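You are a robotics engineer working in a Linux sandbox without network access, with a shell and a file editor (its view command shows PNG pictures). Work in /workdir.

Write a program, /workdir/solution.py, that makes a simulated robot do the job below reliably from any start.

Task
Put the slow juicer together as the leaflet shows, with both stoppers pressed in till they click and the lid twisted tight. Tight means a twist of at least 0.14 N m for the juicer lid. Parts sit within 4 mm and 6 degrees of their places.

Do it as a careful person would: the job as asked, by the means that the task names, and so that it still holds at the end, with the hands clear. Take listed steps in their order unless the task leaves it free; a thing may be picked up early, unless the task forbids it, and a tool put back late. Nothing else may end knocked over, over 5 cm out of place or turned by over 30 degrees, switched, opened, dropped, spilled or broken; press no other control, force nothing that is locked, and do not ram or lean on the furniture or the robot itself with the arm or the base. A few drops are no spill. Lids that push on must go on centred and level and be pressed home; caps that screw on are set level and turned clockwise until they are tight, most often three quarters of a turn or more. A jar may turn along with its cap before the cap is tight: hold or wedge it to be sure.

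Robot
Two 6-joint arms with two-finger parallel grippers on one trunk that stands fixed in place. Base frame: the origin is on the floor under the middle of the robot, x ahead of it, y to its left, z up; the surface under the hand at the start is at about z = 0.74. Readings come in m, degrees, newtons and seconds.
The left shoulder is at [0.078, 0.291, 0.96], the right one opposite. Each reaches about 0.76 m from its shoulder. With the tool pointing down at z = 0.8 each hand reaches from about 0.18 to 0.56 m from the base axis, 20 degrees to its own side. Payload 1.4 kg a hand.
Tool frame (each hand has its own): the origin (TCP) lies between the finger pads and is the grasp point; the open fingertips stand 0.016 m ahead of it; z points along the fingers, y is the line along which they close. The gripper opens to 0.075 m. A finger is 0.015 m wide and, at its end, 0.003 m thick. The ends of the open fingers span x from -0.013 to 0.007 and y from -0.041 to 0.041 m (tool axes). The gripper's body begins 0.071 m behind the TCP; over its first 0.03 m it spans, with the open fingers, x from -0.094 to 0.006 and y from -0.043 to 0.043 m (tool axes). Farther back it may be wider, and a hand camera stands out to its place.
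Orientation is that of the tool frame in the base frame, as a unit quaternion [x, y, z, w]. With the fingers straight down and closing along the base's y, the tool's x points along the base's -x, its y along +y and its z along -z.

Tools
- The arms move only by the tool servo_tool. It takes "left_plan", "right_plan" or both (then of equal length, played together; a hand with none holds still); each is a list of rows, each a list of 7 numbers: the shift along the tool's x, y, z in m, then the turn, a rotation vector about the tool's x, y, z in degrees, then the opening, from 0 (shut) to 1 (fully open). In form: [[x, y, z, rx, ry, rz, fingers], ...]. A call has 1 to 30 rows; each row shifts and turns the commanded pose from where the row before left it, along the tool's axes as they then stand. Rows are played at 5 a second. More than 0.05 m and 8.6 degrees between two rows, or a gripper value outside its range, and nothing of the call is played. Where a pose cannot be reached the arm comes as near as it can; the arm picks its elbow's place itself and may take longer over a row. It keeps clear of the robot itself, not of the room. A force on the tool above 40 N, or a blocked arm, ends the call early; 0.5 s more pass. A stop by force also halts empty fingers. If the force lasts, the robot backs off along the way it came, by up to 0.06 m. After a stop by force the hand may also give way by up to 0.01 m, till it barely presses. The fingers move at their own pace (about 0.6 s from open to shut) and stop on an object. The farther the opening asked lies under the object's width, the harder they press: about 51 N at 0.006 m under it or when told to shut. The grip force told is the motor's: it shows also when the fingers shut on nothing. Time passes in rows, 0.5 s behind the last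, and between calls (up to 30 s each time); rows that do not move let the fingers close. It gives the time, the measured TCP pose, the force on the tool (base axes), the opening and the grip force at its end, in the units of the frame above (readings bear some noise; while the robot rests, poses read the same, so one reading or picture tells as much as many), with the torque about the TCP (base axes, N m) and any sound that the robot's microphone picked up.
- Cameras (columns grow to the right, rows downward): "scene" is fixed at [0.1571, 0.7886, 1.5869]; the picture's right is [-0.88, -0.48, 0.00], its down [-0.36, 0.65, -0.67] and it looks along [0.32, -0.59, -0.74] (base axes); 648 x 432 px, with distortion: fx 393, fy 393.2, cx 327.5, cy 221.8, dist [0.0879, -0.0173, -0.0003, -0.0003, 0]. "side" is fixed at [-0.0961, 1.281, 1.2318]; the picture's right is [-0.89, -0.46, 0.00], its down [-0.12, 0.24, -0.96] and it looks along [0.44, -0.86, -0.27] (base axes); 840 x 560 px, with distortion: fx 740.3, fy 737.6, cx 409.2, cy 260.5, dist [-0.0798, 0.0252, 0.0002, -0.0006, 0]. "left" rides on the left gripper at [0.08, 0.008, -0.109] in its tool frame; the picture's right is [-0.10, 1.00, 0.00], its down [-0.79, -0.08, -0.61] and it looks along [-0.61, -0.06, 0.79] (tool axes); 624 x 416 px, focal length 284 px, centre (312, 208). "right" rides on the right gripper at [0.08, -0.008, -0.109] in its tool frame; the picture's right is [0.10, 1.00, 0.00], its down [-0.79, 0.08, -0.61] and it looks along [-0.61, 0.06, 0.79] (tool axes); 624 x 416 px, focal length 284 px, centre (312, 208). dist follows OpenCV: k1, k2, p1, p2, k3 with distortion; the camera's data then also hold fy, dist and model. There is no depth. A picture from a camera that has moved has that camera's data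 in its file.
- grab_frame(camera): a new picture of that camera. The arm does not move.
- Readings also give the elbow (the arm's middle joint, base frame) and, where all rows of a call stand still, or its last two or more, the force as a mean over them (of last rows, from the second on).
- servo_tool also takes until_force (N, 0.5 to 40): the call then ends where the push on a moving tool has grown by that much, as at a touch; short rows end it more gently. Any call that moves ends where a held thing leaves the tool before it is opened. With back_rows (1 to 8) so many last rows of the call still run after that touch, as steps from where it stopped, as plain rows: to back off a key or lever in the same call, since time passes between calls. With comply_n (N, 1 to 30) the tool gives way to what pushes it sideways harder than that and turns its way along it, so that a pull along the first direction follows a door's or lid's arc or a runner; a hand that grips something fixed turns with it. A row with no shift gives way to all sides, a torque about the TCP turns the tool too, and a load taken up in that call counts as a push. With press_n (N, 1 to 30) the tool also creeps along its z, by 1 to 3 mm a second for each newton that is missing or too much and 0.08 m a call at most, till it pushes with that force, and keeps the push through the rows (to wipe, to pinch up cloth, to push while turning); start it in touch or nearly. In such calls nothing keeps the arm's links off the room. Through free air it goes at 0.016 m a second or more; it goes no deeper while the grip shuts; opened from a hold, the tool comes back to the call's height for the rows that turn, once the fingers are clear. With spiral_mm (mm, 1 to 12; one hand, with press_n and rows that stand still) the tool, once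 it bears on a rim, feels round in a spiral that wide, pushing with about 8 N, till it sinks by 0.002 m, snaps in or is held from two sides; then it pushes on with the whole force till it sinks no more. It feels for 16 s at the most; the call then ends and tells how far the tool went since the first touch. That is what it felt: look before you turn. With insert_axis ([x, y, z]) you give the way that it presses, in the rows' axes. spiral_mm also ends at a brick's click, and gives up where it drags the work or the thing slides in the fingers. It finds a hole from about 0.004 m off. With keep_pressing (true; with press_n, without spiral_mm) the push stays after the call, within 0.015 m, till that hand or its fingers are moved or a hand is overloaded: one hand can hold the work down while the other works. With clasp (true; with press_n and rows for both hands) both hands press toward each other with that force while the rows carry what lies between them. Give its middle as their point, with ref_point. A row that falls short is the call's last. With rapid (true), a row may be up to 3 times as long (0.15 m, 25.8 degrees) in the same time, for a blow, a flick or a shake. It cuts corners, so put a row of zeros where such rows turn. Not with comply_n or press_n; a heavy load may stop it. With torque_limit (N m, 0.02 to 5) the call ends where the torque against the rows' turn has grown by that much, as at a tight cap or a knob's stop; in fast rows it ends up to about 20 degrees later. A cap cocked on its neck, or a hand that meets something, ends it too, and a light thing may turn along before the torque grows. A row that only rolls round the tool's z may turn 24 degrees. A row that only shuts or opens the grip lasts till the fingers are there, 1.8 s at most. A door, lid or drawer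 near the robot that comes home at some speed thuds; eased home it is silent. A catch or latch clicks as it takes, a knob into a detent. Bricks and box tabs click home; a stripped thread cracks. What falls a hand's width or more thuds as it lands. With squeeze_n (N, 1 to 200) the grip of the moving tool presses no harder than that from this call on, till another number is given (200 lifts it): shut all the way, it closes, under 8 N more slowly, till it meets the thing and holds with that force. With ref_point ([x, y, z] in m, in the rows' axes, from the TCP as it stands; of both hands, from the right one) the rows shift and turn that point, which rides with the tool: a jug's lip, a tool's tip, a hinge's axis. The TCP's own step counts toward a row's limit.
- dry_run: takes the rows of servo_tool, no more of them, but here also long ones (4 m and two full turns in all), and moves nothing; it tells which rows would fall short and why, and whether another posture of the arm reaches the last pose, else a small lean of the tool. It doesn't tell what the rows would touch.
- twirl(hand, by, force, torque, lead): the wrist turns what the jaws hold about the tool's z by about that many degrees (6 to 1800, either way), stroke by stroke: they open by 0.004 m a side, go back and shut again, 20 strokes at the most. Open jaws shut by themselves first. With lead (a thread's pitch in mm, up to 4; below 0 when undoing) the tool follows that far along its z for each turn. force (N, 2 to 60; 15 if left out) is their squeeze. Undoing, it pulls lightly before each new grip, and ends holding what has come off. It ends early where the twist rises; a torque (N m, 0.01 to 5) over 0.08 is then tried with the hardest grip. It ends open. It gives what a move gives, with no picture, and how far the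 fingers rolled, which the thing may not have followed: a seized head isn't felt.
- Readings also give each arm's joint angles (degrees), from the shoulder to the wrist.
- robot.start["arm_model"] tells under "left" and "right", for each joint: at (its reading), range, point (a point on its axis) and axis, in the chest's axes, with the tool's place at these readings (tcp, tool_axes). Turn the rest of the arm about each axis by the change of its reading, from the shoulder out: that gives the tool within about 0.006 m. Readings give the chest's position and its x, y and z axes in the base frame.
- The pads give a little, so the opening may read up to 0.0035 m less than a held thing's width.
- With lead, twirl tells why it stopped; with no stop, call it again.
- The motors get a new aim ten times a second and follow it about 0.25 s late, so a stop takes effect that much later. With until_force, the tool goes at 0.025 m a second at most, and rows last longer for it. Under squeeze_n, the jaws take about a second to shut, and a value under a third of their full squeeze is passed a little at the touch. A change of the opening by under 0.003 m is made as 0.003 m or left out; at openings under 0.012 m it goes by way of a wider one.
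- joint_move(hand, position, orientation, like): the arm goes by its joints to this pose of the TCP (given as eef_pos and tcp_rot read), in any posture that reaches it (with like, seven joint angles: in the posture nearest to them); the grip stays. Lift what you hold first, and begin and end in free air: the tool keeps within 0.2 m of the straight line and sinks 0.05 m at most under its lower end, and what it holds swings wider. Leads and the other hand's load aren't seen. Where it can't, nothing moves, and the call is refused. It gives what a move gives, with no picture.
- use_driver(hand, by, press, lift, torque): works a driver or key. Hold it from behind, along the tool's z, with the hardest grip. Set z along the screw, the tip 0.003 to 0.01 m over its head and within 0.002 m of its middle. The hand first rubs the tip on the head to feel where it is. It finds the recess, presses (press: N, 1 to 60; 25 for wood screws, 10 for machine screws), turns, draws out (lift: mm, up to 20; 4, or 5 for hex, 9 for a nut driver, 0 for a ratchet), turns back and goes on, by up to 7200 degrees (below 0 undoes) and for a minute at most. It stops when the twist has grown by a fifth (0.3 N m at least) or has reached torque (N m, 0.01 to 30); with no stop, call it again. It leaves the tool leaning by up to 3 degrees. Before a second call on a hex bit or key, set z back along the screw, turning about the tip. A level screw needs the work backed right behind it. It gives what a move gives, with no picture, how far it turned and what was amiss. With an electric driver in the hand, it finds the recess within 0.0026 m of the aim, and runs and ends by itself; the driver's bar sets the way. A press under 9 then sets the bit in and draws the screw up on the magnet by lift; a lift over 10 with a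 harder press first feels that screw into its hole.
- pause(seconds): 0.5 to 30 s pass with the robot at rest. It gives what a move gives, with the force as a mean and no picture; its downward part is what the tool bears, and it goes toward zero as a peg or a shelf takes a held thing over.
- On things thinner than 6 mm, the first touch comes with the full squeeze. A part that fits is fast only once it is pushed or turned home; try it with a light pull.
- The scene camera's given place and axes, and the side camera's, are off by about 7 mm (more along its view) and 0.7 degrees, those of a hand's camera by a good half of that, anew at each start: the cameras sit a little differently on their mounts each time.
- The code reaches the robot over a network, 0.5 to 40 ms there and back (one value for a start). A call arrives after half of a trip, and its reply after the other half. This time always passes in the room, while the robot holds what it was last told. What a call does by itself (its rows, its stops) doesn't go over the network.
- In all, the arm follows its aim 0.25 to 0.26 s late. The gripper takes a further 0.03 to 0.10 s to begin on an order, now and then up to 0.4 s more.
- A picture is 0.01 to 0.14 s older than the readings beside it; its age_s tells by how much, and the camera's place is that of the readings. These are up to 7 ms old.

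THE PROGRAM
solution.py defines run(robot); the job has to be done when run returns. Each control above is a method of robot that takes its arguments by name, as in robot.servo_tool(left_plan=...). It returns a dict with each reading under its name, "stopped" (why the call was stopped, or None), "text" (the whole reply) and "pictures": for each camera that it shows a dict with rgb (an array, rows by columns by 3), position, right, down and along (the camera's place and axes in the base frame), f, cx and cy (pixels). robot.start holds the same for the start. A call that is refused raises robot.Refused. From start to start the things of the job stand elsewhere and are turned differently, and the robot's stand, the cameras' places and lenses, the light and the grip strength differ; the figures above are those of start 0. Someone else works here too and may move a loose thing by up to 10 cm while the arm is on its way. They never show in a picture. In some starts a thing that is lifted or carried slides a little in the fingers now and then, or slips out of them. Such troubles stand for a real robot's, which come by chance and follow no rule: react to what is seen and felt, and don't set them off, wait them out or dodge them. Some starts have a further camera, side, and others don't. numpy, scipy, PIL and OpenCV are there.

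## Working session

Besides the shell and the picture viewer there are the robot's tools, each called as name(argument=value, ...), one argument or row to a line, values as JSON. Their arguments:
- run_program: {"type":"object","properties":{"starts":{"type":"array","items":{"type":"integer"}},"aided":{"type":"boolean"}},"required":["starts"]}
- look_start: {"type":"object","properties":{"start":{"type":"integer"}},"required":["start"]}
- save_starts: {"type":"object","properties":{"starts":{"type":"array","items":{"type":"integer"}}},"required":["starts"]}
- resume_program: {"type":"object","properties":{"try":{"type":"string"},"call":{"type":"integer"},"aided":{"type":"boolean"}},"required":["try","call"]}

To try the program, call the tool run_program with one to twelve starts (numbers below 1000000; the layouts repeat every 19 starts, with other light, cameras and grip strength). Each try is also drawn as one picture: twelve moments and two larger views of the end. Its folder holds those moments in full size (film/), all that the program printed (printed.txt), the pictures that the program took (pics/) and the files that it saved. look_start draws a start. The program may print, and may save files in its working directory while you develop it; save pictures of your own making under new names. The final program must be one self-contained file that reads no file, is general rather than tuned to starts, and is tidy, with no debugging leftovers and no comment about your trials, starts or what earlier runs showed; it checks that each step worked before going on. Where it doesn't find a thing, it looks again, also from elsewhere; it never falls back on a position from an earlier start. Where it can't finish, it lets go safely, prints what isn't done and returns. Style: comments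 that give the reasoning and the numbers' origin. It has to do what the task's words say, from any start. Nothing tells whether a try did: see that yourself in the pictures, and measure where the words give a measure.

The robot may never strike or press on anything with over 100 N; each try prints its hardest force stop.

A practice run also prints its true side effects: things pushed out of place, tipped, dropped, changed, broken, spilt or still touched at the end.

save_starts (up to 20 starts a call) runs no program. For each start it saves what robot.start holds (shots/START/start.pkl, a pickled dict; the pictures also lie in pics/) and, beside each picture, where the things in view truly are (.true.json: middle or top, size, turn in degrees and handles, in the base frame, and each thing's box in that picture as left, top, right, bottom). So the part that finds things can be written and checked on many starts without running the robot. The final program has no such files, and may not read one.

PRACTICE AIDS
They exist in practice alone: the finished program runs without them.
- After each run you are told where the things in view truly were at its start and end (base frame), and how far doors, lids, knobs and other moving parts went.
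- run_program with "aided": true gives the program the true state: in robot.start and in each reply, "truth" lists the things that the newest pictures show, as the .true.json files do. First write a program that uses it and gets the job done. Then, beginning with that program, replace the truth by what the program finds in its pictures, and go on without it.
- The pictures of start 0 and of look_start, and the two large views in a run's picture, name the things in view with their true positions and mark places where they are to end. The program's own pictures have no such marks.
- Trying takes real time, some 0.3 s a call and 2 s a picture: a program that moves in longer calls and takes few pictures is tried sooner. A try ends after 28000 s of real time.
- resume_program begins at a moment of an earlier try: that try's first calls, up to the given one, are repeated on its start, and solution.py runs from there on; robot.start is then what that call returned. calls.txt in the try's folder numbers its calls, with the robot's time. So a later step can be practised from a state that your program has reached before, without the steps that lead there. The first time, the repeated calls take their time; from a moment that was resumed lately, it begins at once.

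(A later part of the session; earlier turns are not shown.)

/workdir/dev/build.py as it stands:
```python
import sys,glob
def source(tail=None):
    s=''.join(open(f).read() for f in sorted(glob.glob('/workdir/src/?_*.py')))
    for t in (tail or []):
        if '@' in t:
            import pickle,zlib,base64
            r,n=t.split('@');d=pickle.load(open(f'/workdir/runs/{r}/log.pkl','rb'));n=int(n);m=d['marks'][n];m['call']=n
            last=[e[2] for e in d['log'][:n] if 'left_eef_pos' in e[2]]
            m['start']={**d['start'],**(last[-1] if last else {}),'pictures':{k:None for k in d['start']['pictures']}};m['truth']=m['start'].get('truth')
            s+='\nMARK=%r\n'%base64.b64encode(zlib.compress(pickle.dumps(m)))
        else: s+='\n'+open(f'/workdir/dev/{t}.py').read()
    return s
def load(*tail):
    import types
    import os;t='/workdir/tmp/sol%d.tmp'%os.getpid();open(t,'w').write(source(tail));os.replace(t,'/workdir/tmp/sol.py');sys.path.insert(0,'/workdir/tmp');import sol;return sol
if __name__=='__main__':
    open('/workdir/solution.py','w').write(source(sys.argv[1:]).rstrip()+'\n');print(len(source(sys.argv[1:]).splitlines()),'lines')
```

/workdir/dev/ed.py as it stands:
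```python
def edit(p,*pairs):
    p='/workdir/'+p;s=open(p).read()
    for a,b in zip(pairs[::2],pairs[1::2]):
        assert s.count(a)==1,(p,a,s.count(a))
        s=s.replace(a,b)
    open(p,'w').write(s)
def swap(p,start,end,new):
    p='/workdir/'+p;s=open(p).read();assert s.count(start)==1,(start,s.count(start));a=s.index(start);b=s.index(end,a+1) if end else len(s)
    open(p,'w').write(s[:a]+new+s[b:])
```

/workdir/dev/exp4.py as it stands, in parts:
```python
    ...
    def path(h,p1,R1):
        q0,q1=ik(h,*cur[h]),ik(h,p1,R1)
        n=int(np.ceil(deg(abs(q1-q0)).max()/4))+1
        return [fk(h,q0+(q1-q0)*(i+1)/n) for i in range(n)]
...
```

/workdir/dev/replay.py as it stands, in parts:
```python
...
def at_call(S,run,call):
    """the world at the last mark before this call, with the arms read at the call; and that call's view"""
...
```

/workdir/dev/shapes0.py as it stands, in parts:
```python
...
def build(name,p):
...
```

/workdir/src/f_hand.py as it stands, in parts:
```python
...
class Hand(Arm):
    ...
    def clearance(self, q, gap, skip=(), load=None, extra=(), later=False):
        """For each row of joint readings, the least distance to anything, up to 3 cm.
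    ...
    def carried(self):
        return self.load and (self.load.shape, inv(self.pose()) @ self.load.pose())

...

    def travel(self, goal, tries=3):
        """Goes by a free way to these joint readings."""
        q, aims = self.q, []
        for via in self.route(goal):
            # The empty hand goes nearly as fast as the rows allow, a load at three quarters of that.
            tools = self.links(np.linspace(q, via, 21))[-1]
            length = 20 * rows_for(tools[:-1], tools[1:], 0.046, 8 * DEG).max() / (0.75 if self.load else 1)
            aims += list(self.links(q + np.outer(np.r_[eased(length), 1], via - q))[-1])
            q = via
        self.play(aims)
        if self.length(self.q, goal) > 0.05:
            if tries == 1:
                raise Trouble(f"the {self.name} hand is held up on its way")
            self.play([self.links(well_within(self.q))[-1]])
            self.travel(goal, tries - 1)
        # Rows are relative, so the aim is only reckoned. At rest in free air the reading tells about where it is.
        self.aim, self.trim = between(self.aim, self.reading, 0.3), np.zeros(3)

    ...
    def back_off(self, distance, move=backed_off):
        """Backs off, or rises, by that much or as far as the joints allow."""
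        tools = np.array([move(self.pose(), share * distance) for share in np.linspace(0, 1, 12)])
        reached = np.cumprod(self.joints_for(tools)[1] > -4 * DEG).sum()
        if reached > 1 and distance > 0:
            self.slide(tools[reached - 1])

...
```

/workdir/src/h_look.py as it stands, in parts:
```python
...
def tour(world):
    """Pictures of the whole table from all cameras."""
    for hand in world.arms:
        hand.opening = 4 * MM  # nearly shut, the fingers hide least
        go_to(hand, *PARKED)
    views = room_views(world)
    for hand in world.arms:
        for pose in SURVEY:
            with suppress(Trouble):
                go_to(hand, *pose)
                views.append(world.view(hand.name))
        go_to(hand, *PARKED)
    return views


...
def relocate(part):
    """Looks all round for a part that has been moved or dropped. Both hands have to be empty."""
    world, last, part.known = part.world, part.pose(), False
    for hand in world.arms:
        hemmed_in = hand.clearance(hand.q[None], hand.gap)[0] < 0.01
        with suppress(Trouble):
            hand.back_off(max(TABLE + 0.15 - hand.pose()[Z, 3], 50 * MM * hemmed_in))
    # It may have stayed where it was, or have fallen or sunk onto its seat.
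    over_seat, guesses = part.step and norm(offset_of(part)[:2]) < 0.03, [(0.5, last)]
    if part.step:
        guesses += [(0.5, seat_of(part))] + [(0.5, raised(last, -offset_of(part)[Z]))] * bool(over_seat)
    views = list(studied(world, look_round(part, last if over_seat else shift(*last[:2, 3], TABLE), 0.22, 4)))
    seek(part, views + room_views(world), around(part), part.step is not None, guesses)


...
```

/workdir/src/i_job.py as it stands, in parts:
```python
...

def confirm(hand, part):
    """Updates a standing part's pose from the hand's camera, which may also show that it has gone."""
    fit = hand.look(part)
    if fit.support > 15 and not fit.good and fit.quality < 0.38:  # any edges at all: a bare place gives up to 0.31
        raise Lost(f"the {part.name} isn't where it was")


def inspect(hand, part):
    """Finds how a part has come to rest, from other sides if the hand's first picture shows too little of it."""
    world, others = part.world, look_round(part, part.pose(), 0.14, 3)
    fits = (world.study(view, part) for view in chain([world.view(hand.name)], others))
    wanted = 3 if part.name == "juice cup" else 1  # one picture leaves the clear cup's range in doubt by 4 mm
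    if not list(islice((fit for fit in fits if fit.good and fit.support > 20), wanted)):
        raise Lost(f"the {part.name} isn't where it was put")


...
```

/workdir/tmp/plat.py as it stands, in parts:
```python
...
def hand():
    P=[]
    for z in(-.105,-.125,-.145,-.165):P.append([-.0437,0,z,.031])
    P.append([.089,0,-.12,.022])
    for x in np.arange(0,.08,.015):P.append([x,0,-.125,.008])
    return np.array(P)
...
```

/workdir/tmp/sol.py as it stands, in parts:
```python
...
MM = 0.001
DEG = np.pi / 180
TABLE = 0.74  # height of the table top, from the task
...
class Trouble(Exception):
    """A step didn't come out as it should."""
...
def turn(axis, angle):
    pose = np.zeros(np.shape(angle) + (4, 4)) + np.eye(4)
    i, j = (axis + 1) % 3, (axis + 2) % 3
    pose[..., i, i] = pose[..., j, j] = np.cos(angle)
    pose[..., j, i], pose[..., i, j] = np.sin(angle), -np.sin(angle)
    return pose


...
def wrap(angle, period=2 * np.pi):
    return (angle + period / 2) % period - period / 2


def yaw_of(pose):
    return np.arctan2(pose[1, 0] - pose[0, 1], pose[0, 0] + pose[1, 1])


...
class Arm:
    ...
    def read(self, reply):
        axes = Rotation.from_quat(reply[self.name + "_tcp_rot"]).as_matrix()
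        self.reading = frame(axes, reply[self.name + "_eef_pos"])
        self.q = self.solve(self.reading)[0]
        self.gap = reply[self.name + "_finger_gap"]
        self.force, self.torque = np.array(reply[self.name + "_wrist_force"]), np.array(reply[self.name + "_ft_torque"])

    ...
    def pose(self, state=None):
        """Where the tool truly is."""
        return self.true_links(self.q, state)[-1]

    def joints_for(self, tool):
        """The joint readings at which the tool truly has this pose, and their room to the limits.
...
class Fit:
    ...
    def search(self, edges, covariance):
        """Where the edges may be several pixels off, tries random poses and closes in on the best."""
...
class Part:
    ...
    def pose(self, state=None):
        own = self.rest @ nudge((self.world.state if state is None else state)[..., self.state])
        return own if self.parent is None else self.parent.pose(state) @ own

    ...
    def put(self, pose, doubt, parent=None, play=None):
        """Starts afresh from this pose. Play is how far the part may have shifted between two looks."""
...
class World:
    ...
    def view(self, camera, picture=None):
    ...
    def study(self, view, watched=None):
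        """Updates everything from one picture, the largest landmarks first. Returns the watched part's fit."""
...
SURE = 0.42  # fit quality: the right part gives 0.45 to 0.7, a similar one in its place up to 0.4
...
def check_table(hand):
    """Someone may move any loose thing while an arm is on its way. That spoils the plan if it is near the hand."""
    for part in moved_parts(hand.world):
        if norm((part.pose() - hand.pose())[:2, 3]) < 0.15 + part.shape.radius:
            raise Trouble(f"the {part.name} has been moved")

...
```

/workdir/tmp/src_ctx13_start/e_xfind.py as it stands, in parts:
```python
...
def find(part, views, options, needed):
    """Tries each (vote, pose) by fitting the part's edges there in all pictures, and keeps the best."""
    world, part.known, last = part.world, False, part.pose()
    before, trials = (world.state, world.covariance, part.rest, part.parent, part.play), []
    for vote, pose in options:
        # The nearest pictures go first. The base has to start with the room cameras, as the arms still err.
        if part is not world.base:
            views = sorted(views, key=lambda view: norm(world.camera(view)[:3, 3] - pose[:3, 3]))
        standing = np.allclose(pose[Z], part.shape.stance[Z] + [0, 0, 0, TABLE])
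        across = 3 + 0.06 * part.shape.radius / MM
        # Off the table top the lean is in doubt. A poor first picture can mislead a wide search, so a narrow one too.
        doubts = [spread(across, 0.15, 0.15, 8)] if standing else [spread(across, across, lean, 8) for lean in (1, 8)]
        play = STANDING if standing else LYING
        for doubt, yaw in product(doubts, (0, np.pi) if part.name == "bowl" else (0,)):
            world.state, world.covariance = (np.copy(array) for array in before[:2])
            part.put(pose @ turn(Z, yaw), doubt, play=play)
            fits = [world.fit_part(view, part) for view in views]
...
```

```bash
cd /workdir && python3 - <<'E'
import sys;sys.path.insert(0,'dev')
from ed import *
edit('src/f_hand.py',
'''    def travel(self, goal, tries=3):
        """Goes by a free way to these joint readings."""
''','''    def get_clear(self):
        """A hand that is hemmed in backs off or rises, if that takes it no nearer to anything."""
        for move in backed_off, raised:
            tools = np.array([move(self.pose(), distance) for distance in np.linspace(0, 50 * MM, 6)])
            room = self.clearance(self.joints_for(tools)[0], max(self.gap, self.opening), load=self.carried())
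            if room[0] < min(self.TRAVEL_ROOM / 2, room.min() + 1 * MM, room[-1] - 1 * MM):
                self.back_off(50 * MM, move)

    def travel(self, goal, tries=3):
        """Goes by a free way to these joint readings."""
        self.get_clear()
''')
edit('src/h_look.py',
'''        hemmed_in = hand.clearance(hand.q[None], hand.gap)[0] < 0.01
        with suppress(Trouble):
            hand.back_off(max(TABLE + 0.15 - hand.pose()[Z, 3], 50 * MM * hemmed_in))
''','''        with suppress(Trouble):
            hand.back_off(TABLE + 0.15 - hand.pose()[Z, 3])
''')
E
grep -h "left the tool" runs/055_start162/trace.txt | cut -c1-200; python3 - <<'E'
import pickle
d=pickle.load(open('/workdir/runs/055_start162/log.pkl','rb'))
for n,k,r in d['log']:
    if r.get('stopped'): print(r['stopped'])
E
grep -h -B1 "moved .* juice cup" runs/055_*/trace.txt | grep seen
```

```text
   [145] stopped in row 7 (left hand): the held thing left the tool; the commanded pose is now the  
   [499] stopped in row 1 (left hand): the held thing left the tool; the commanded pose is now the  
stopped in row 7 (left hand): the held thing left the tool; the commanded pose is now the measured one
stopped in row 1 (left hand): the held thing left the tool; the commanded pose is now the measured one
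    seen 131 q0.48 n28 j-1 L1  off[ 2.1 -0.  -0.7] lean1 err[ 1  1 -2] foot12 tilt0
    seen 111 q0.65 n53 j-1 L1  off[ 1.1  0.4 -0.7] lean0 err[ 0 -1 -1] foot12 tilt0
    seen 99 q0.68 n50 j-1 L1  off[ 0.4  0.2 -0.3] lean0 err[ 0 -2 -1] foot12 tilt0
    seen 109 q0.62 n40 j-1 L1  off[ 0.9 -0.2 -0.7] lean0 err[-1 -1 -1] foot12 tilt0
    seen 176 q0.57 n47 j-1 L1  off[1.6 1.8 0.1] lean1 err[ 0  1 -1] foot12 tilt0
```

```bash
cd /workdir && python3 dev/build.py aid rec trace; rm -f runs/054_*/log.pkl runs/055_start16[3467]/log.pkl
```

```text
2400 lines
```

run_program(
  starts=[165,168,169,170,171,172],
  aided=true,
)

```text
start 165: the program ran to its end; ended at 813 s after 642 calls; force stops 0; side effects: none; picture: runs/056_start165/film.png
truly, at the start (base frame, m): juicer base middle [0.57, -0.01, 0.818], turned -90.0 degrees; juice cup middle [0.473, -0.426, 0.783], turned -97.0 degrees; pulp cup middle [0.355, 0.111, 0.783], turned -87.0 degrees; cup sieve middle [0.427, -0.126, 0.752], turned -100.0 degrees; juicer bowl middle [0.807, 0.211, 0.769], turned 78.0 degrees; shaft seal middle [0.684, -0.133, 0.744], turned -140.0 degrees; wiper cage middle [0.482, 0.232, 0.773], turned 115.0 degrees; juicing screen middle [0.406, 0.391, 0.779], turned 70.0 degrees; auger middle [0.354, -0.284, 0.784], turned -87.0 degrees; hopper middle [0.63, -0.432, 0.762], turned 108.0 degrees; pusher middle [0.387, -0.418, 0.788], turned -179.0 degrees; spout stopper middle [0.336, -0.122, 0.75], turned -151.0 degrees; spout stopper middle [0.359, 0.018, 0.75], turned 104.0 degrees; juicer lid middle [0.527, -0.26, 0.792], turned -170.0 degrees
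truly, at the end (base frame, m): juicer base middle [0.541, 0.037, 0.818], turned -86.0 degrees; juice cup middle [0.549, -0.061, 0.795], turned -13.0 degrees; pulp cup middle [0.535, 0.134, 0.795], turned -112.0 degrees; cup sieve middle [0.55, -0.06, 0.836], turned -66.0 degrees; juicer bowl middle [0.541, 0.037, 0.894], turned -87.0 degrees; wiper cage middle [0.541, 0.037, 0.902], turned 26.0 degrees; juicing screen middle [0.542, 0.037, 0.908], turned 30.0 degrees; auger middle [0.541, 0.037, 0.921], turned -85.0 degrees; hopper middle [0.542, 0.038, 1.027], turned 159.0 degrees; pusher middle [0.542, 0.037, 1.019], turned -106.0 degrees; spout stopper middle [0.537, 0.117, 0.896], turned -157.0 degrees; spout stopper middle [0.546, -0.042, 0.896], turned 118.0 degrees; juicer lid middle [0.541, 0.037, 0.967], turned 33.0 degrees
(cag+) [46 the cage has been moved] <pulled 86 [541.2 38.8]> pulcup juicup sie bow? bow sea? sea cag scr aug pulsto juisto lid hop pus? pus
OFF cage[-0.  0.  0.] t0 y-68 | calls 642 real 942 cpu 133

start 168: the program ran to its end; ended at 679 s after 541 calls; force stops 0; side effects: none; picture: runs/056_start168/film.png
truly, at the start (base frame, m): juicer base middle [0.583, 0.209, 0.818], turned 116.0 degrees; juice cup middle [0.268, -0.335, 0.783], turned -148.0 degrees; pulp cup middle [0.351, 0.226, 0.783], turned -70.0 degrees; cup sieve middle [0.262, 0.163, 0.752], turned 82.0 degrees; juicer bowl middle [0.623, 0.468, 0.769], turned 154.0 degrees; shaft seal middle [0.294, 0.09, 0.744], turned -56.0 degrees; wiper cage middle [0.326, 0.377, 0.773], turned -5.0 degrees; juicing screen middle [0.311, 0.542, 0.779], turned -179.0 degrees; auger middle [0.37, 0.022, 0.784], turned 108.0 degrees; hopper middle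 [0.453, -0.31, 0.762], turned -52.0 degrees; pusher middle [0.259, -0.014, 0.788], turned 37.0 degrees; spout stopper middle [0.342, -0.217, 0.75], turned -1.0 degrees; spout stopper middle [0.301, -0.172, 0.75], turned -12.0 degrees; juicer lid middle [0.503, -0.12, 0.792], turned 125.0 degrees
truly, at the end (base frame, m): juicer base middle [0.583, 0.209, 0.818], turned 116.0 degrees; juice cup middle [0.542, 0.297, 0.795], turned -103.0 degrees; pulp cup middle [0.626, 0.121, 0.795], turned -74.0 degrees; cup sieve middle [0.543, 0.296, 0.836], turned 98.0 degrees; juicer bowl middle [0.583, 0.209, 0.894], turned 115.0 degrees; wiper cage middle [0.583, 0.209, 0.902], turned -66.0 degrees; juicing screen middle [0.583, 0.211, 0.908], turned 135.0 degrees; auger middle [0.583, 0.209, 0.921], turned 122.0 degrees; hopper middle [0.583, 0.208, 1.027], turned 11.0 degrees; pusher middle [0.583, 0.208, 1.019], turned 103.0 degrees; spout stopper middle [0.55, 0.282, 0.896], turned 13.0 degrees; spout stopper middle [0.616, 0.136, 0.896], turned 124.0 degrees; juicer lid middle [0.583, 0.209, 0.967], turned -25.0 degrees
(lid+) pulcup (lid+) juicup sie bow sea cag x scr aug pulsto juisto lid hop? hop pus
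OFF sieve[-2.9 -2.2 -0. ] t0 y0 | calls 541 real 919 cpu 112

start 169: the program ran to its end; ended at 693 s after 534 calls; force stops 0; side effects: none; picture: runs/056_start169/film.png
truly, at the start (base frame, m): juicer base middle [0.472, -0.052, 0.818], turned -91.0 degrees; juice cup middle [0.389, -0.398, 0.783], turned -179.0 degrees; pulp cup middle [0.266, 0.02, 0.783], turned 123.0 degrees; cup sieve middle [0.322, -0.083, 0.752], turned 80.0 degrees; juicer bowl middle [0.663, 0.227, 0.769], turned 120.0 degrees; shaft seal middle [0.61, -0.133, 0.744], turned -36.0 degrees; wiper cage middle [0.379, 0.223, 0.773], turned -8.0 degrees; juicing screen middle [0.445, 0.359, 0.779], turned 29.0 degrees; auger middle [0.344, -0.168, 0.784], turned -10.0 degrees; hopper middle [0.625, -0.541, 0.762], turned -69.0 degrees; pusher middle [0.476, -0.496, 0.788], turned -47.0 degrees; spout stopper middle [0.323, -0.439, 0.75], turned -101.0 degrees; spout stopper middle [0.372, -0.315, 0.75], turned 73.0 degrees; juicer lid middle [0.566, -0.343, 0.792], turned -73.0 degrees
truly, at the end (base frame, m): juicer base middle [0.472, -0.052, 0.818], turned -91.0 degrees; juice cup middle [0.469, -0.149, 0.795], turned -101.0 degrees; pulp cup middle [0.473, 0.046, 0.795], turned 121.0 degrees; cup sieve middle [0.469, -0.149, 0.836], turned 79.0 degrees; juicer bowl middle [0.472, -0.052, 0.894], turned -92.0 degrees; wiper cage middle [0.471, -0.053, 0.902], turned -93.0 degrees; juicing screen middle [0.472, -0.053, 0.908], turned -13.0 degrees; auger middle [0.472, -0.052, 0.922], turned -27.0 degrees; hopper middle [0.472, -0.052, 1.027], turned -16.0 degrees; pusher middle [0.473, -0.052, 1.019], turned 11.0 degrees; spout stopper middle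 [0.469, -0.132, 0.896], turned -3.0 degrees; spout stopper middle [0.475, 0.027, 0.896], turned 81.0 degrees; juicer lid middle [0.472, -0.052, 0.967], turned 134.0 degrees
pulcup juicup sie bow? bow sea cag scr aug pulsto juisto lid hop pus
all seated | calls 534 real 886 cpu 109

start 170: the program ran to its end; ended at 743 s after 588 calls; force stops 0; side effects: none; picture: runs/056_start170/film.png
truly, at the start (base frame, m): juicer base middle [0.512, 0.089, 0.818], turned -84.0 degrees; juice cup middle [0.249, -0.386, 0.783], turned 127.0 degrees; pulp cup middle [0.267, 0.166, 0.783], turned -101.0 degrees; cup sieve middle [0.234, -0.077, 0.752], turned 87.0 degrees; juicer bowl middle [0.494, 0.364, 0.769], turned 58.0 degrees; shaft seal middle [0.324, -0.345, 0.744], turned 54.0 degrees; wiper cage middle [0.306, 0.292, 0.773], turned 135.0 degrees; juicing screen middle [0.321, 0.055, 0.779], turned 177.0 degrees; auger middle [0.354, -0.057, 0.784], turned -173.0 degrees; hopper middle [0.475, -0.418, 0.762], turned 153.0 degrees; pusher middle [0.35, -0.167, 0.788], turned 102.0 degrees; spout stopper middle [0.41, -0.122, 0.75], turned 14.0 degrees; spout stopper middle [0.221, -0.213, 0.75], turned -45.0 degrees; juicer lid middle [0.474, -0.244, 0.792], turned -89.0 degrees; juicer leaflet middle [0.718, -0.155, 0.873], turned -89.0 degrees
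truly, at the end (base frame, m): juicer base middle [0.512, 0.089, 0.818], turned -84.0 degrees; juice cup middle [0.522, -0.008, 0.795], turned -64.0 degrees; cup sieve middle [0.523, -0.007, 0.836], turned 23.0 degrees; juicer bowl middle [0.512, 0.09, 0.894], turned -85.0 degrees; wiper cage middle [0.512, 0.09, 0.902], turned 95.0 degrees; juicing screen middle [0.513, 0.09, 0.908], turned -174.0 degrees; auger middle [0.511, 0.089, 0.921], turned -147.0 degrees; hopper middle [0.512, 0.091, 1.027], turned -157.0 degrees; pusher middle [0.512, 0.09, 1.019], turned 137.0 degrees; spout stopper middle [0.519, 0.011, 0.896], turned 110.0 degrees; juicer lid middle [0.512, 0.09, 0.967], turned 46.0 degrees
(cag-) (cag-) pulcup (cag+) juicup (cag+) (cag+) sie (cag-) (cag-) bow (cag+) (cag+) sea? (cag-) sea (cag-) cag scr aug pulsto juisto lid hop pus
all seated | calls 588 real 996 cpu 129

start 171: the program ran to its end; ended at 691 s after 548 calls; force stops 0; side effects: none; picture: runs/056_start171/film.png
truly, at the start (base frame, m): juicer base middle [0.589, 0.145, 0.818], turned -80.0 degrees; juice cup middle [0.389, -0.37, 0.783], turned 37.0 degrees; pulp cup middle [0.348, 0.374, 0.783], turned 19.0 degrees; cup sieve middle [0.416, 0.01, 0.752], turned -77.0 degrees; juicer bowl middle [0.642, 0.453, 0.769], turned -129.0 degrees; shaft seal middle [0.369, -0.072, 0.744], turned -175.0 degrees; wiper cage middle [0.454, 0.376, 0.773], turned -88.0 degrees; juicing screen middle [0.441, 0.55, 0.779], turned 132.0 degrees; auger middle [0.385, 0.232, 0.784], turned -171.0 degrees; hopper middle [0.531, -0.33, 0.762], turned -109.0 degrees; pusher middle [0.494, -0.144, 0.788], turned 0.0 degrees; spout stopper middle [0.431, 0.075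, 0.75], turned -13.0 degrees; spout stopper middle [0.328, 0.063, 0.75], turned -126.0 degrees; juicer lid middle [0.62, -0.164, 0.792], turned -167.0 degrees
truly, at the end (base frame, m): juicer base middle [0.589, 0.145, 0.818], turned -80.0 degrees; juice cup middle [0.605, 0.049, 0.795], turned 107.0 degrees; pulp cup middle [0.573, 0.241, 0.795], turned -52.0 degrees; cup sieve middle [0.605, 0.048, 0.836], turned -68.0 degrees; juicer bowl middle [0.589, 0.146, 0.894], turned -82.0 degrees; wiper cage middle [0.589, 0.146, 0.902], turned -82.0 degrees; juicing screen middle [0.589, 0.145, 0.908], turned 101.0 degrees; auger middle [0.589, 0.145, 0.921], turned 165.0 degrees; hopper middle [0.59, 0.146, 1.027], turned -24.0 degrees; pusher middle [0.59, 0.146, 1.019], turned 29.0 degrees; spout stopper middle [0.577, 0.225, 0.896], turned -35.0 degrees; spout stopper middle [0.6, 0.067, 0.896], turned -137.0 degrees; juicer lid middle [0.589, 0.146, 0.967], turned 32.0 degrees
pulcup juicup sie bow sea cag [245 the screen isn't where it was] (scr+) scr aug pulsto x juisto lid hop? hop pus
OFF stopper[-1.2 -2.7  0. ] t0 y0 | calls 548 real 863 cpu 116

start 172: the program ran to its end; ended at 854 s after 665 calls; force stops 0; side effects: none; picture: runs/056_start172/film.png
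truly, at the start (base frame, m): juicer base middle [0.55, 0.101, 0.818], turned 5.0 degrees; juice cup middle [0.422, -0.285, 0.783], turned -109.0 degrees; pulp cup middle [0.383, 0.234, 0.783], turned 15.0 degrees; cup sieve middle [0.35, 0.155, 0.752], turned -90.0 degrees; juicer bowl middle [0.602, 0.351, 0.769], turned -140.0 degrees; shaft seal middle [0.329, -0.094, 0.744], turned -48.0 degrees; wiper cage middle [0.407, 0.432, 0.773], turned -82.0 degrees; juicing screen middle [0.414, 0.619, 0.779], turned 107.0 degrees; auger middle [0.42, -0.039, 0.784], turned -65.0 degrees; hopper middle [0.631, -0.296, 0.762], turned 136.0 degrees; pusher middle [0.418, -0.127, 0.788], turned -78.0 degrees; spout stopper middle [0.351, 0.094, 0.75], turned -50.0 degrees; spout stopper middle [0.336, -0.148, 0.75], turned 129.0 degrees; juicer lid middle [0.622, -0.065, 0.792], turned -91.0 degrees
truly, at the end (base frame, m): juicer base middle [0.513, 0.103, 0.818], turned 2.0 degrees; juice cup middle [0.611, 0.108, 0.795], turned -100.0 degrees; pulp cup middle [0.416, 0.098, 0.795], turned 7.0 degrees; cup sieve middle [0.613, 0.109, 0.836], turned -97.0 degrees; juicer bowl middle [0.511, 0.103, 0.894], turned 1.0 degrees; wiper cage middle [0.512, 0.103, 0.902], turned -178.0 degrees; juicing screen middle [0.512, 0.103, 0.908], turned 37.0 degrees; auger middle [0.513, 0.103, 0.921], turned -63.0 degrees; hopper middle [0.512, 0.104, 1.027], turned -176.0 degrees; pusher middle [0.512, 0.103, 1.019], turned -57.0 degrees; spout stopper middle [0.431, 0.101, 0.896], turned -19.0 degrees; spout stopper middle [0.591, 0.105, 0.896], turned -170.0 degrees; juicer lid middle [0.511, 0.103, 0.967], turned 90.0 degrees
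sie? pulsto? <pulled 129 [506.2 102.9]> pulcup juicup [193 the sieve isn't where it was] (sie+) sie? sie bow? bow sea cag scr x aug pulsto juisto lid hop pus
OFF sieve[ 1.5  2.5 -0. ] t0 y0 | calls 665 real 1069 cpu 151
```

```bash
cd /workdir && grep -n "spotted" runs/056_start165/trace.txt | cut -c1-150; awk '/== .* cage/,/== .* screen/' runs/056_start165/trace.txt | cut -c1-130;  awk '/== .* juice cup/,/== .* bowl/' runs/056_start168/trace.txt | grep -v look| cut -c1-130; grep "spotted" runs/056_start170/trace.txt | cut -c1-150
```

```text
3:  spotted 46 cage True 0  at[426. 266.   0.] err[ 1  0 -1] foot0 tilt0 yaw est-88 true27
== 306 cage left tilt35 cost2.8 
    look 308 q0.50 n433 j-1 L1  at[424. 266.   0.] err[ 1  2 -1] foot0 tilt0 yaw est-89 true23 gap22.1
    look 312 q0.49 n434 j-1 L1  at[424. 266.   0.] err[ 1  2 -1] foot0 tilt0 yaw est-89 true23 gap22.1
    look 315 q0.44 n474 j-1 L1  at[424. 266.   0.] err[ 1  2 -1] foot0 tilt0 yaw est-89 true23 gap22.1
    held 319 q0.48 n470 j-1 L1  at[423. 268.  39.] err[ 2  2 -1] foot39 tilt0 yaw est-89 true24 gap4.0
    held 321 q0.57 n299 j-1 L0S  off[ 0.1  1.8 72.1] lean0 err[ 1  0 -1] foot201 tilt0 yaw est2 true-66 gap4.0
    held 326 q0.34 n310 j-1 L1  off[-0.4  1.2 60.5] lean0 err[ 0  1 -1] foot189 tilt0 yaw est0 true-67 gap4.0
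    held 338 q0.55 n348 j-1 L0S  off[ 0.9 -0.7  0.1] lean0 err[ 0  0 -1] foot129 tilt0 yaw est1 true-66 gap3.8
  descend 338 True aside [0. 0.] F [0. 0. 2.]
    seen 342 q0.40 n375 j-1 L1  off[ 0.8  0.5 -0.5] lean0 err[ 1  0 -2] foot129 tilt0 yaw est-2 true-66
  moved 342 cage True
== 342 screen left tilt40 cost1.6 
== 70 juice cup left tilt50 cost1.7 
    held 86 q0.60 n77 j-1 L1  at[ 263. -337.   38.] err[-5 -1  1] foot36 tilt1 gap54.9
    held 89 q0.77 n77 j-1 L1  off[-1.8  1.  17.2] lean0 err[0 1 0] foot29 tilt0 gap54.9
  spotted 95 lid True 0  at[492. -46.  -0.] err[-2  0  0] foot0 tilt0
    held 98 q0.77 n76 j-1 L1  off[-1.1 -1.1 11.2] lean0 err[0 1 0] foot23 tilt0 gap54.9
    held 102 q0.77 n68 j-1 L1  off[ 1.  -0.4  0.2] lean0 err[ 0  2 -1] foot12 tilt0 gap54.9
  descend 102 True aside [0. 0.] F [-1.  1.  4.]
    seen 110 q0.71 n46 j-1 L1  off[ 0.5 -0.4 -0.9] lean0 err[-1  1 -2] foot12 tilt0
  moved 110 juice cup True
== 110 sieve left tilt20 cost1.3 
    held 123 q0.64 n208 j-1 L1  at[259. 162.  39.] err[-1  2 -1] foot39 tilt0 gap57.2
    held 125 q0.62 n208 j-1 L1  off[ 1.7 -1.  30. ] lean0 err[ 0  1 -1] foot113 tilt1 gap57.2
    held 130 q0.61 n209 j-1 L1  off[-0.5  0.6  9.8] lean1 err[ 1  1 -2] foot93 tilt1 gap57.2
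    held 134 q0.58 n208 j-1 L1  off[ 1.  -0.5 -0.5] lean0 err[ 0  1 -2] foot83 tilt0 gap57.2
  descend 134 True aside [0. 0.] F [ 1. -1.  5.]
    seen 138 q0.72 n196 j-1 L1  off[ 1.4 -0.2 -0. ] lean0 err[ 0  2 -1] foot83 tilt0
  moved 138 sieve True
== 138 bowl left tilt25 cost2.3 
  spotted 46 cage False 1  at[309. 298.   0.] err[ 0  1 -1] foot0 tilt0 yaw est39 true39
  spotted 63 cage False 1  at[309. 298.   0.] err[ 0  2 -1] foot0 tilt0 yaw est39 true39
  spotted 83 cage True 0  at[309. 299.   3.] err[0 3 2] foot0 tilt0 yaw est39 true39
  spotted 120 cage True 0  at[310. 299.   2.] err[1 3 1] foot0 tilt0 yaw est39 true39
  spotted 137 cage True 0  at[310. 298.   2.] err[1 3 1] foot0 tilt0 yaw est39 true39
  spotted 157 cage False 1  at[310. 299.   2.] err[1 3 1] foot0 tilt0 yaw est39 true39
  spotted 175 cage False 1  at[309. 299.   2.] err[1 2 1] foot0 tilt0 yaw est39 true39
  spotted 200 cage True 0  at[310. 299.   2.] err[1 3 1] foot0 tilt0 yaw est39 true39
  spotted 217 cage True 0  at[310. 298.   1.] err[2 2 0] foot0 tilt0 yaw est39 true39
  spotted 250 cage False 1  at[309. 299.   3.] err[1 3 2] foot0 tilt0 yaw est39 true39
  spotted 277 cage False 1  at[309. 298.   2.] err[1 2 1] foot0 tilt0 yaw est39 true39
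```

```bash
cd /workdir && python3 - <<'E'
import sys;sys.path.insert(0,'dev')
from ed import *
edit('src/e_xfind.py',
'standing = np.allclose(pose[Z], part.shape.stance[Z] + [0, 0, 0, TABLE])',
'standing = norm(pose[Z, :3] - part.shape.stance[Z, :3]) < 0.6 * DEG and abs(pose[Z, 3] - TABLE) < 0.6 * MM')
E
cd dev && cat > t65.py <<'E'
import build,replay,numpy as np,re,glob,time
S=build.load();globals().update({k:v for k,v in vars(S).items() if not k.startswith('__')})
np.set_printoptions(precision=2,suppress=True,linewidth=200)
for f in sorted(glob.glob('/workdir/runs/056_*/log.pkl')):
    run=f.split('/')[-2];tr=open(f.replace('log.pkl','trace.txt')).read()
    sec=tr[re.search(r'== \d+ cage',tr).start():]
    for call,true in re.findall(r'look (\d+) .* true(-?\d+)',sec)[:3:2]:
        W,v,d=replay.at_call(S,run,int(call));del d;p=W.parts['cage'];W.study(v,p);before=p.pose();qs=[]
        f0=W.fit_part
        def spy(*a,**k): r=f0(*a,**k);qs.append(r.quality);return r
        W.fit_part=spy;t=time.time()
        find(p,[v],[(0,before@turn(Z,y)) for y in p.shape.yaws],0)
        print(run,call,np.array(qs),'%.0f'%(wrap(yaw_of(p.pose())-yaw_of(W.base.pose()),np.pi)/DEG),true,(p.pose()-before)[:3,3]*1000,'%.1fs'%(time.time()-t))
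E
OMP_NUM_THREADS=1 timeout 550 python3 t65.py
```

```text
056_start165 308 [0.55 0.55 0.57 0.48 0.5  0.7  0.7  0.49 0.5 ] 22 23 [0.2  0.25 0.  ] 0.9s
056_start165 315 [0.48 0.46 0.46 0.39 0.43 0.6  0.6  0.42 0.43] 22 23 [ 0.26  0.29 -0.01] 1.0s
056_start168 208 [0.69 0.49 0.49 0.49 0.53 0.53 0.5  0.49 0.49] 59 59 [-0.01 -0.07  0.01] 0.8s
056_start168 215 [0.66 0.66 0.4  0.41 0.47 0.49 0.43 0.41 0.66] 59 59 [-0.18 -0.04 -0.  ] 1.0s
056_start169 232 [0.58 0.44 0.42 0.45 0.49 0.46 0.41 0.44 0.44] 84 83 [-0.03 -0.34  0.  ] 0.8s
056_start169 239 [0.47 0.47 0.33 0.34 0.39 0.37 0.33 0.35 0.34] 84 83 [-0.12 -0.31 -0.  ] 1.0s
056_start170 271 [0.65 0.65 0.46 0.46 0.45 0.45 0.46 0.46 0.52 0.52 0.5  0.5  0.45 0.45 0.48 0.48 0.47 0.46] 39 39 [ 0.12 -0.02 -0.78] 1.7s
056_start170 282 [0.58 0.58 0.43 0.43 0.31 0.38 0.46 0.36 0.46 0.46 0.44 0.44 0.41 0.41 0.4  0.39 0.27 0.39] 39 39 [ 0.17  0.08 -0.72] 2.0s
056_start171 209 [0.64 0.46 0.45 0.44 0.51 0.49 0.44 0.46 0.64] -8 -8 [-0.33  0.04  0.01] 0.8s
056_start171 216 [0.6  0.6  0.4  0.37 0.44 0.46 0.43 0.43 0.6 ] -8 -8 [-0.43 -0.02  0.  ] 1.1s
056_start172 354 [0.76 0.54 0.53 0.51 0.55 0.55 0.51 0.5  0.51] -84 -85 [0.08 0.22 0.  ] 0.9s
056_start172 361 [0.67 0.67 0.42 0.43 0.46 0.5  0.41 0.41 0.42] -85 -85 [-0.06  0.04 -0.  ] 1.1s
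```

```bash
cd /workdir && python3 - <<'E'
import sys;sys.path.insert(0,'dev')
from ed import *
edit('src/i_job.py',
'''def inspect(hand, part):''','''def confirm_turn(hand, cage):
    """From afar the cage's thin bars hardly show, and its rings fit at any turn. So all turns are tried from near."""
    before = cage.pose()
    find(cage, [cage.world.view(hand.name)], [(0, before @ turn(Z, yaw)) for yaw in cage.shape.yaws], SURE)
    cage.known, turned = True, yaw_of(inv(before) @ cage.pose())
    if abs(turned) > 170 * DEG:  # which looks the same
        cage.put(cage.pose() @ turn(Z, np.pi), cage.play)
    elif abs(turned) > 10 * DEG:
        raise Trouble("the cage has been turned")


def inspect(hand, part):''',
'''    confirm(hand, part)
    check_table(hand)
''','''    confirm(hand, part)
    check_table(hand)
    if part.name == "cage":
        confirm_turn(hand, part)
''')
E
grep -n "yaws" src/*.py | cut -c1-170
```

```text
src/b_shapes.py:19:    def __init__(self, lean=0, yaws=(0,), margin=0):
src/b_shapes.py:23:        self.yaws = np.array(yaws) * DEG  # the turns at which it looks different
src/b_shapes.py:79:                poses += [pose @ turn(Z, roll) for roll in (self.yaws[::2] if along[1] else [0])]
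src/b_shapes.py:179:    base = (Shape(yaws=range(0, 180, 10)).box(BLACK, (-134, 134), (-68.8, 68.8), (0, 9.9))
src/b_shapes.py:183:    bowl = (Shape(yaws=range(0, 180, 10)).lathe(CLEAR, (54, 0), (54, 58), (51.2, 58))
src/b_shapes.py:185:    cage = (Shape(yaws=range(0, 180, 20)).lathe(WHITE, (49.3, 53), (49.3, 66), (45.3, 66), (45.3, 53), (49.3, 53))
src/b_shapes.py:214:        "leaflet": (Shape(lean=30, yaws=range(-130, -49, 5)).box(WHITE, (-210, 210), (0, 4), (4, 306))
src/e_xfind.py:43:def candidates(world, shape, views, area, stance, yaws):
src/e_xfind.py:71:    for yaw in yaws:
src/e_xfind.py:82:    yaws, votes = yaws[np.argmax(votes, 0)], np.max(votes, 0)
src/e_xfind.py:87:        found.append((votes[best], shift(*spots[best], TABLE) @ turn(Z, yaws[best]) @ stance))
src/e_xfind.py:153:    options = best(candidates(world, shape, views, area, shape.stance, shape.yaws), 5)
src/g_plan.py:198:            carry = cheapest(carries(part, grips, here, there, spot)[::1 if len(part.shape.yaws) == 1 else 18])
src/i_job.py:20:    find(cage, [cage.world.view(hand.name)], [(0, before @ turn(Z, yaw)) for yaw in cage.shape.yaws], SURE)
```

```bash
cd /workdir && python3 - <<'E'
import sys;sys.path.insert(0,'dev')
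from ed import *
swap('src/i_job.py','    before = cage.pose()\n','def inspect','''    before, view = cage.pose(), cage.world.view(hand.name)
    find(cage, [view], [(0, before @ turn(Z, yaw * DEG)) for yaw in range(-80, 81, 20)], SURE)
    cage.known = True
    if abs(yaw_of(inv(before) @ cage.pose())) > 10 * DEG:
        raise Trouble("the cage has been turned")


''')
E
python3 dev/build.py aid rec trace; rm -f runs/055_*/log.pkl
```

```text
2411 lines
```

run_program(
  starts=[165,173,174,175,176,177],
  aided=true,
)

```text
start 165: the program ran to its end; ended at 750 s after 594 calls; force stops 0; side effects: none; picture: runs/057_start165/film.png
truly, at the start (base frame, m): juicer base middle [0.57, -0.01, 0.818], turned -90.0 degrees; juice cup middle [0.473, -0.426, 0.783], turned -97.0 degrees; pulp cup middle [0.355, 0.111, 0.783], turned -87.0 degrees; cup sieve middle [0.427, -0.126, 0.752], turned -100.0 degrees; juicer bowl middle [0.807, 0.211, 0.769], turned 78.0 degrees; shaft seal middle [0.684, -0.133, 0.744], turned -140.0 degrees; wiper cage middle [0.482, 0.232, 0.773], turned 115.0 degrees; juicing screen middle [0.406, 0.391, 0.779], turned 70.0 degrees; auger middle [0.354, -0.284, 0.784], turned -87.0 degrees; hopper middle [0.63, -0.432, 0.762], turned 108.0 degrees; pusher middle [0.387, -0.418, 0.788], turned -179.0 degrees; spout stopper middle [0.336, -0.122, 0.75], turned -151.0 degrees; spout stopper middle [0.359, 0.018, 0.75], turned 104.0 degrees; juicer lid middle [0.527, -0.26, 0.792], turned -170.0 degrees
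truly, at the end (base frame, m): juicer base middle [0.538, 0.01, 0.818], turned -76.0 degrees; juice cup middle [0.562, -0.085, 0.795], turned -3.0 degrees; pulp cup middle [0.514, 0.106, 0.795], turned -103.0 degrees; cup sieve middle [0.561, -0.086, 0.836], turned -66.0 degrees; juicer bowl middle [0.538, 0.011, 0.894], turned -77.0 degrees; wiper cage middle [0.538, 0.011, 0.902], turned 102.0 degrees; juicing screen middle [0.539, 0.01, 0.908], turned 23.0 degrees; auger middle [0.538, 0.01, 0.921], turned -72.0 degrees; hopper middle [0.538, 0.011, 1.027], turned 158.0 degrees; pusher middle [0.539, 0.011, 1.019], turned -157.0 degrees; spout stopper middle [0.521, 0.089, 0.896], turned -148.0 degrees; spout stopper middle [0.556, -0.067, 0.896], turned 117.0 degrees; juicer lid middle [0.538, 0.011, 0.967], turned 33.0 degrees
<pulled 70 [543.2 12.2]> pulcup juicup sie bow? bow sea? sea cag scr aug pulsto juisto lid hop pus
all seated | calls 594 real 971 cpu 126

start 173: the program ran to its end; ended at 841 s after 469 calls; force stops 0; side effects: none; picture: runs/057_start173/film.png
truly, at the start (base frame, m): juicer base middle [0.427, -0.013, 0.818], turned 178.0 degrees; juice cup middle [0.338, -0.319, 0.783], turned -7.0 degrees; pulp cup middle [0.233, 0.068, 0.783], turned -161.0 degrees; cup sieve middle [0.394, -0.155, 0.752], turned 126.0 degrees; juicer bowl middle [0.57, 0.186, 0.769], turned 164.0 degrees; shaft seal middle [0.232, -0.115, 0.744], turned 64.0 degrees; wiper cage middle [0.371, 0.178, 0.773], turned -109.0 degrees; juicing screen middle [0.257, 0.319, 0.779], turned 79.0 degrees; auger middle [0.222, -0.224, 0.784], turned -154.0 degrees; hopper middle [0.415, -0.494, 0.762], turned 29.0 degrees; pusher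 middle [0.529, -0.512, 0.788], turned 108.0 degrees; spout stopper middle [0.289, -0.456, 0.75], turned 8.0 degrees; spout stopper middle [0.24, -0.374, 0.75], turned 159.0 degrees; juicer lid middle [0.456, -0.285, 0.792], turned -169.0 degrees
truly, at the end (base frame, m): juicer base middle [0.427, -0.013, 0.818], turned 178.0 degrees; juice cup middle [0.33, -0.007, 0.795], turned 12.0 degrees; pulp cup middle [0.526, -0.016, 0.795], turned 169.0 degrees; cup sieve middle [0.329, -0.007, 0.836], turned 134.0 degrees; juicer bowl middle [0.427, -0.013, 0.894], turned 177.0 degrees; shaft seal middle [0.427, -0.013, 0.873], turned 76.0 degrees; wiper cage middle [0.22, -0.047, 0.773], turned -23.0 degrees; juicing screen middle [0.257, 0.319, 0.779], turned 79.0 degrees; auger middle [0.222, -0.224, 0.784], turned -154.0 degrees; hopper middle [0.415, -0.494, 0.762], turned 29.0 degrees; pusher middle [0.529, -0.512, 0.788], turned 108.0 degrees; spout stopper middle [0.289, -0.456, 0.75], turned 8.0 degrees; spout stopper middle [0.24, -0.374, 0.75], turned 159.0 degrees; juicer lid middle [0.456, -0.285, 0.792], turned -169.0 degrees
Giving up, as the cage is nowhere to be seen. Not done: cage, screen, auger, pulp stopper, juice stopper, lid, hopper, pusher
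<sought 42 juice cup> (cag-) pulcup (cag-) (cag-) juicup (cag-) (cag-) sie (cag-) (cag-) bow (cag-) <sought 217 cage at[367.> [217 the cage had to be looked for] (cag-) (cag-) <sought 248 cage at[367.> [248 the cage had to be looked for] (cag-) (cag-) <sought 279 cage at[367.> [279 the cage had to be looked for] (cag-) (cag-) (cag-) <sought 336 seal at[> sea? (cag-) (cag-) sea (cag-) [400 a part has slipped out of the fingers] [468 the cage is nowhere to be seen]
OFF juice cup[-1.4 -2.6  0. ] t0 y0; cage[ 205.7   41.2 -129. ] t180 y-21; screen[ 181.5 -325.9 -129. ] t0 y0 | calls 469 real 1032 cpu 412

start 174: the program ran to its end; ended at 906 s after 631 calls; force stops 0; side effects: none; picture: runs/057_start174/film.png
truly, at the start (base frame, m): juicer base middle [0.591, 0.053, 0.818], turned 81.0 degrees; juice cup middle [0.537, -0.389, 0.783], turned 9.0 degrees; pulp cup middle [0.364, 0.409, 0.783], turned 143.0 degrees; cup sieve middle [0.365, 0.072, 0.752], turned 155.0 degrees; juicer bowl middle [0.635, 0.39, 0.769], turned 83.0 degrees; shaft seal middle [0.396, 0.172, 0.744], turned 93.0 degrees; wiper cage middle [0.472, 0.267, 0.773], turned 1.0 degrees; juicing screen middle [0.488, 0.419, 0.779], turned -59.0 degrees; auger middle [0.411, -0.051, 0.784], turned -10.0 degrees; hopper middle [0.674, -0.428, 0.762], turned 18.0 degrees; pusher middle [0.482, -0.238, 0.788], turned -87.0 degrees; spout stopper middle [0.457, 0.132, 0.75], turned 123.0 degrees; spout stopper middle [0.37, -0.132, 0.75], turned 34.0 degrees; juicer lid middle [0.655, -0.26, 0.792], turned 88.0 degrees
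truly, at the end (base frame, m): juicer base middle [0.567, 0.058, 0.818], turned 92.0 degrees; juice cup middle [0.564, 0.156, 0.795], turned 36.0 degrees; pulp cup middle [0.572, -0.041, 0.795], turned 116.0 degrees; cup sieve middle [0.563, 0.155, 0.836], turned 138.0 degrees; juicer bowl middle [0.568, 0.058, 0.894], turned 92.0 degrees; wiper cage middle [0.568, 0.058, 0.902], turned -88.0 degrees; juicing screen middle [0.568, 0.059, 0.908], turned -88.0 degrees; auger middle [0.568, 0.058, 0.922], turned -19.0 degrees; hopper middle [0.568, 0.058, 1.027], turned 65.0 degrees; pusher middle [0.568, 0.058, 1.019], turned -65.0 degrees; spout stopper middle [0.57, -0.022, 0.896], turned 136.0 degrees; spout stopper middle [0.565, 0.138, 0.896], turned 138.0 degrees; juicer lid middle [0.568, 0.058, 0.967], turned -70.0 degrees
<pulled 69 [558.9 57.7]> pulcup? pulcup juicup? juicup sie bow sea cag scr aug pulsto [441 a part has slipped out of the fingers] <sought 459 juice stopper> juisto lid hop pus
all seated | calls 631 real 1153 cpu 199

start 175: the program ran to its end; ended at 653 s after 511 calls; force stops 0; side effects: none; picture: runs/057_start175/film.png
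truly, at the start (base frame, m): juicer base middle [0.497, 0.002, 0.818], turned -98.0 degrees; juice cup middle [0.268, -0.164, 0.783], turned -89.0 degrees; pulp cup middle [0.318, 0.107, 0.783], turned 165.0 degrees; cup sieve middle [0.341, -0.293, 0.752], turned -97.0 degrees; juicer bowl middle [0.554, 0.313, 0.769], turned -12.0 degrees; shaft seal middle [0.315, -0.086, 0.744], turned 168.0 degrees; wiper cage middle [0.353, 0.253, 0.773], turned -81.0 degrees; juicing screen middle [0.342, 0.417, 0.779], turned 113.0 degrees; auger middle [0.495, -0.375, 0.784], turned -95.0 degrees; hopper middle [0.27, -0.387, 0.762], turned -87.0 degrees; pusher middle [0.289, -0.016, 0.788], turned 177.0 degrees; spout stopper middle [0.371, -0.071, 0.75], turned 48.0 degrees; spout stopper middle [0.367, -0.119, 0.75], turned -19.0 degrees; juicer lid middle [0.512, -0.252, 0.792], turned 100.0 degrees
truly, at the end (base frame, m): juicer base middle [0.497, 0.002, 0.818], turned -98.0 degrees; juice cup middle [0.484, -0.095, 0.795], turned -67.0 degrees; pulp cup middle [0.51, 0.098, 0.795], turned 138.0 degrees; cup sieve middle [0.483, -0.095, 0.836], turned -45.0 degrees; juicer bowl middle [0.497, 0.003, 0.894], turned -99.0 degrees; wiper cage middle [0.497, 0.003, 0.902], turned -99.0 degrees; juicing screen middle [0.497, 0.002, 0.908], turned 56.0 degrees; auger middle [0.497, 0.002, 0.921], turned -93.0 degrees; hopper middle [0.498, 0.003, 1.027], turned 12.0 degrees; pusher middle [0.498, 0.003, 1.019], turned -162.0 degrees; spout stopper middle [0.509, 0.082, 0.896], turned 20.0 degrees; juicer lid middle [0.497, 0.003, 0.967], turned -49.0 degrees
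pulcup juicup sie bow sea cag scr aug pulsto juisto lid hop pus
all seated | calls 511 real 878 cpu 107

start 176: the program ran to its end; ended at 894 s after 652 calls; force stops 0; side effects: none; picture: runs/057_start176/film.png
truly, at the start (base frame, m): juicer base middle [0.49, 0.11, 0.818], turned 1.0 degrees; juice cup middle [0.311, -0.396, 0.783], turned 150.0 degrees; pulp cup middle [0.204, 0.214, 0.783], turned -94.0 degrees; cup sieve middle [0.27, 0.073, 0.752], turned -157.0 degrees; juicer bowl middle [0.554, 0.325, 0.769], turned 171.0 degrees; shaft seal middle [0.2, -0.026, 0.744], turned 122.0 degrees; wiper cage middle [0.304, 0.252, 0.773], turned -89.0 degrees; juicing screen middle [0.243, 0.396, 0.779], turned -152.0 degrees; auger middle [0.274, -0.27, 0.784], turned 81.0 degrees; hopper middle [0.512, -0.36, 0.762], turned -1.0 degrees; pusher middle [0.53, -0.256, 0.788], turned 153.0 degrees; spout stopper middle [0.314, 0.161, 0.75], turned -65.0 degrees; spout stopper middle [0.401, 0.002, 0.75], turned 139.0 degrees; juicer lid middle [0.453, -0.114, 0.792], turned -4.0 degrees
truly, at the end (base frame, m): juicer base middle [0.49, 0.11, 0.818], turned 1.0 degrees; juice cup middle [0.588, 0.11, 0.795], turned -121.0 degrees; pulp cup middle [0.392, 0.109, 0.795], turned 147.0 degrees; cup sieve middle [0.587, 0.11, 0.836], turned -106.0 degrees; juicer bowl middle [0.49, 0.11, 0.894], turned 0.0 degrees; wiper cage middle [0.49, 0.11, 0.902], turned 179.0 degrees; juicing screen middle [0.49, 0.11, 0.908], turned 129.0 degrees; auger middle [0.49, 0.11, 0.921], turned 125.0 degrees; hopper middle [0.491, 0.11, 1.027], turned 46.0 degrees; pusher middle [0.491, 0.109, 1.019], turned -157.0 degrees; spout stopper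 middle [0.57, 0.109, 0.896], turned -25.0 degrees; spout stopper middle [0.41, 0.11, 0.896], turned 168.0 degrees; juicer lid middle [0.49, 0.11, 0.967], turned -154.0 degrees
pulcup (cag-) <sought 92 cage at[303.> [92 the cage had to be looked for] juicup? juicup sie bow? bow sea? sea cag scr aug pulsto juisto lid hop pus? pus
all seated | calls 652 real 1132 cpu 206

start 177: the program ran to its end; ended at 700 s after 550 calls; force stops 0; side effects: none; picture: runs/057_start177/film.png
truly, at the start (base frame, m): juicer base middle [0.576, 0.033, 0.818], turned -91.0 degrees; juice cup middle [0.443, -0.534, 0.783], turned -170.0 degrees; pulp cup middle [0.36, 0.111, 0.783], turned -91.0 degrees; cup sieve middle [0.315, -0.059, 0.752], turned -167.0 degrees; juicer bowl middle [0.642, 0.364, 0.769], turned 32.0 degrees; shaft seal middle [0.324, 0.234, 0.744], turned 161.0 degrees; wiper cage middle [0.421, 0.222, 0.773], turned -91.0 degrees; juicing screen middle [0.385, 0.356, 0.779], turned -26.0 degrees; auger middle [0.43, -0.047, 0.784], turned -174.0 degrees; hopper middle [0.658, -0.494, 0.762], turned -163.0 degrees; pusher middle [0.348, -0.333, 0.788], turned -80.0 degrees; spout stopper middle [0.394, 0.045, 0.75], turned 42.0 degrees; spout stopper middle [0.407, -0.367, 0.75], turned -1.0 degrees; juicer lid middle [0.563, -0.188, 0.792], turned -93.0 degrees
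truly, at the end (base frame, m): juicer base middle [0.551, 0.037, 0.818], turned -80.0 degrees; juice cup middle [0.568, -0.06, 0.795], turned -70.0 degrees; pulp cup middle [0.535, 0.132, 0.795], turned -111.0 degrees; cup sieve middle [0.569, -0.059, 0.836], turned -147.0 degrees; juicer bowl middle [0.551, 0.037, 0.894], turned -81.0 degrees; wiper cage middle [0.55, 0.038, 0.902], turned -82.0 degrees; juicing screen middle [0.551, 0.037, 0.908], turned -66.0 degrees; auger middle [0.551, 0.037, 0.921], turned 168.0 degrees; hopper middle [0.551, 0.037, 1.027], turned -120.0 degrees; pusher middle [0.551, 0.036, 1.019], turned -41.0 degrees; spout stopper middle [0.539, 0.116, 0.896], turned 21.0 degrees; spout stopper middle [0.563, -0.042, 0.896], turned 7.0 degrees; juicer lid middle [0.551, 0.037, 0.967], turned 96.0 degrees
<pulled 65 [554.2 36.7]> pulcup (cag-) (cag-) juicup (cag-) sie bow sea (cag+) cag scr x aug pulsto juisto lid hop pus
all seated | calls 550 real 938 cpu 116
```

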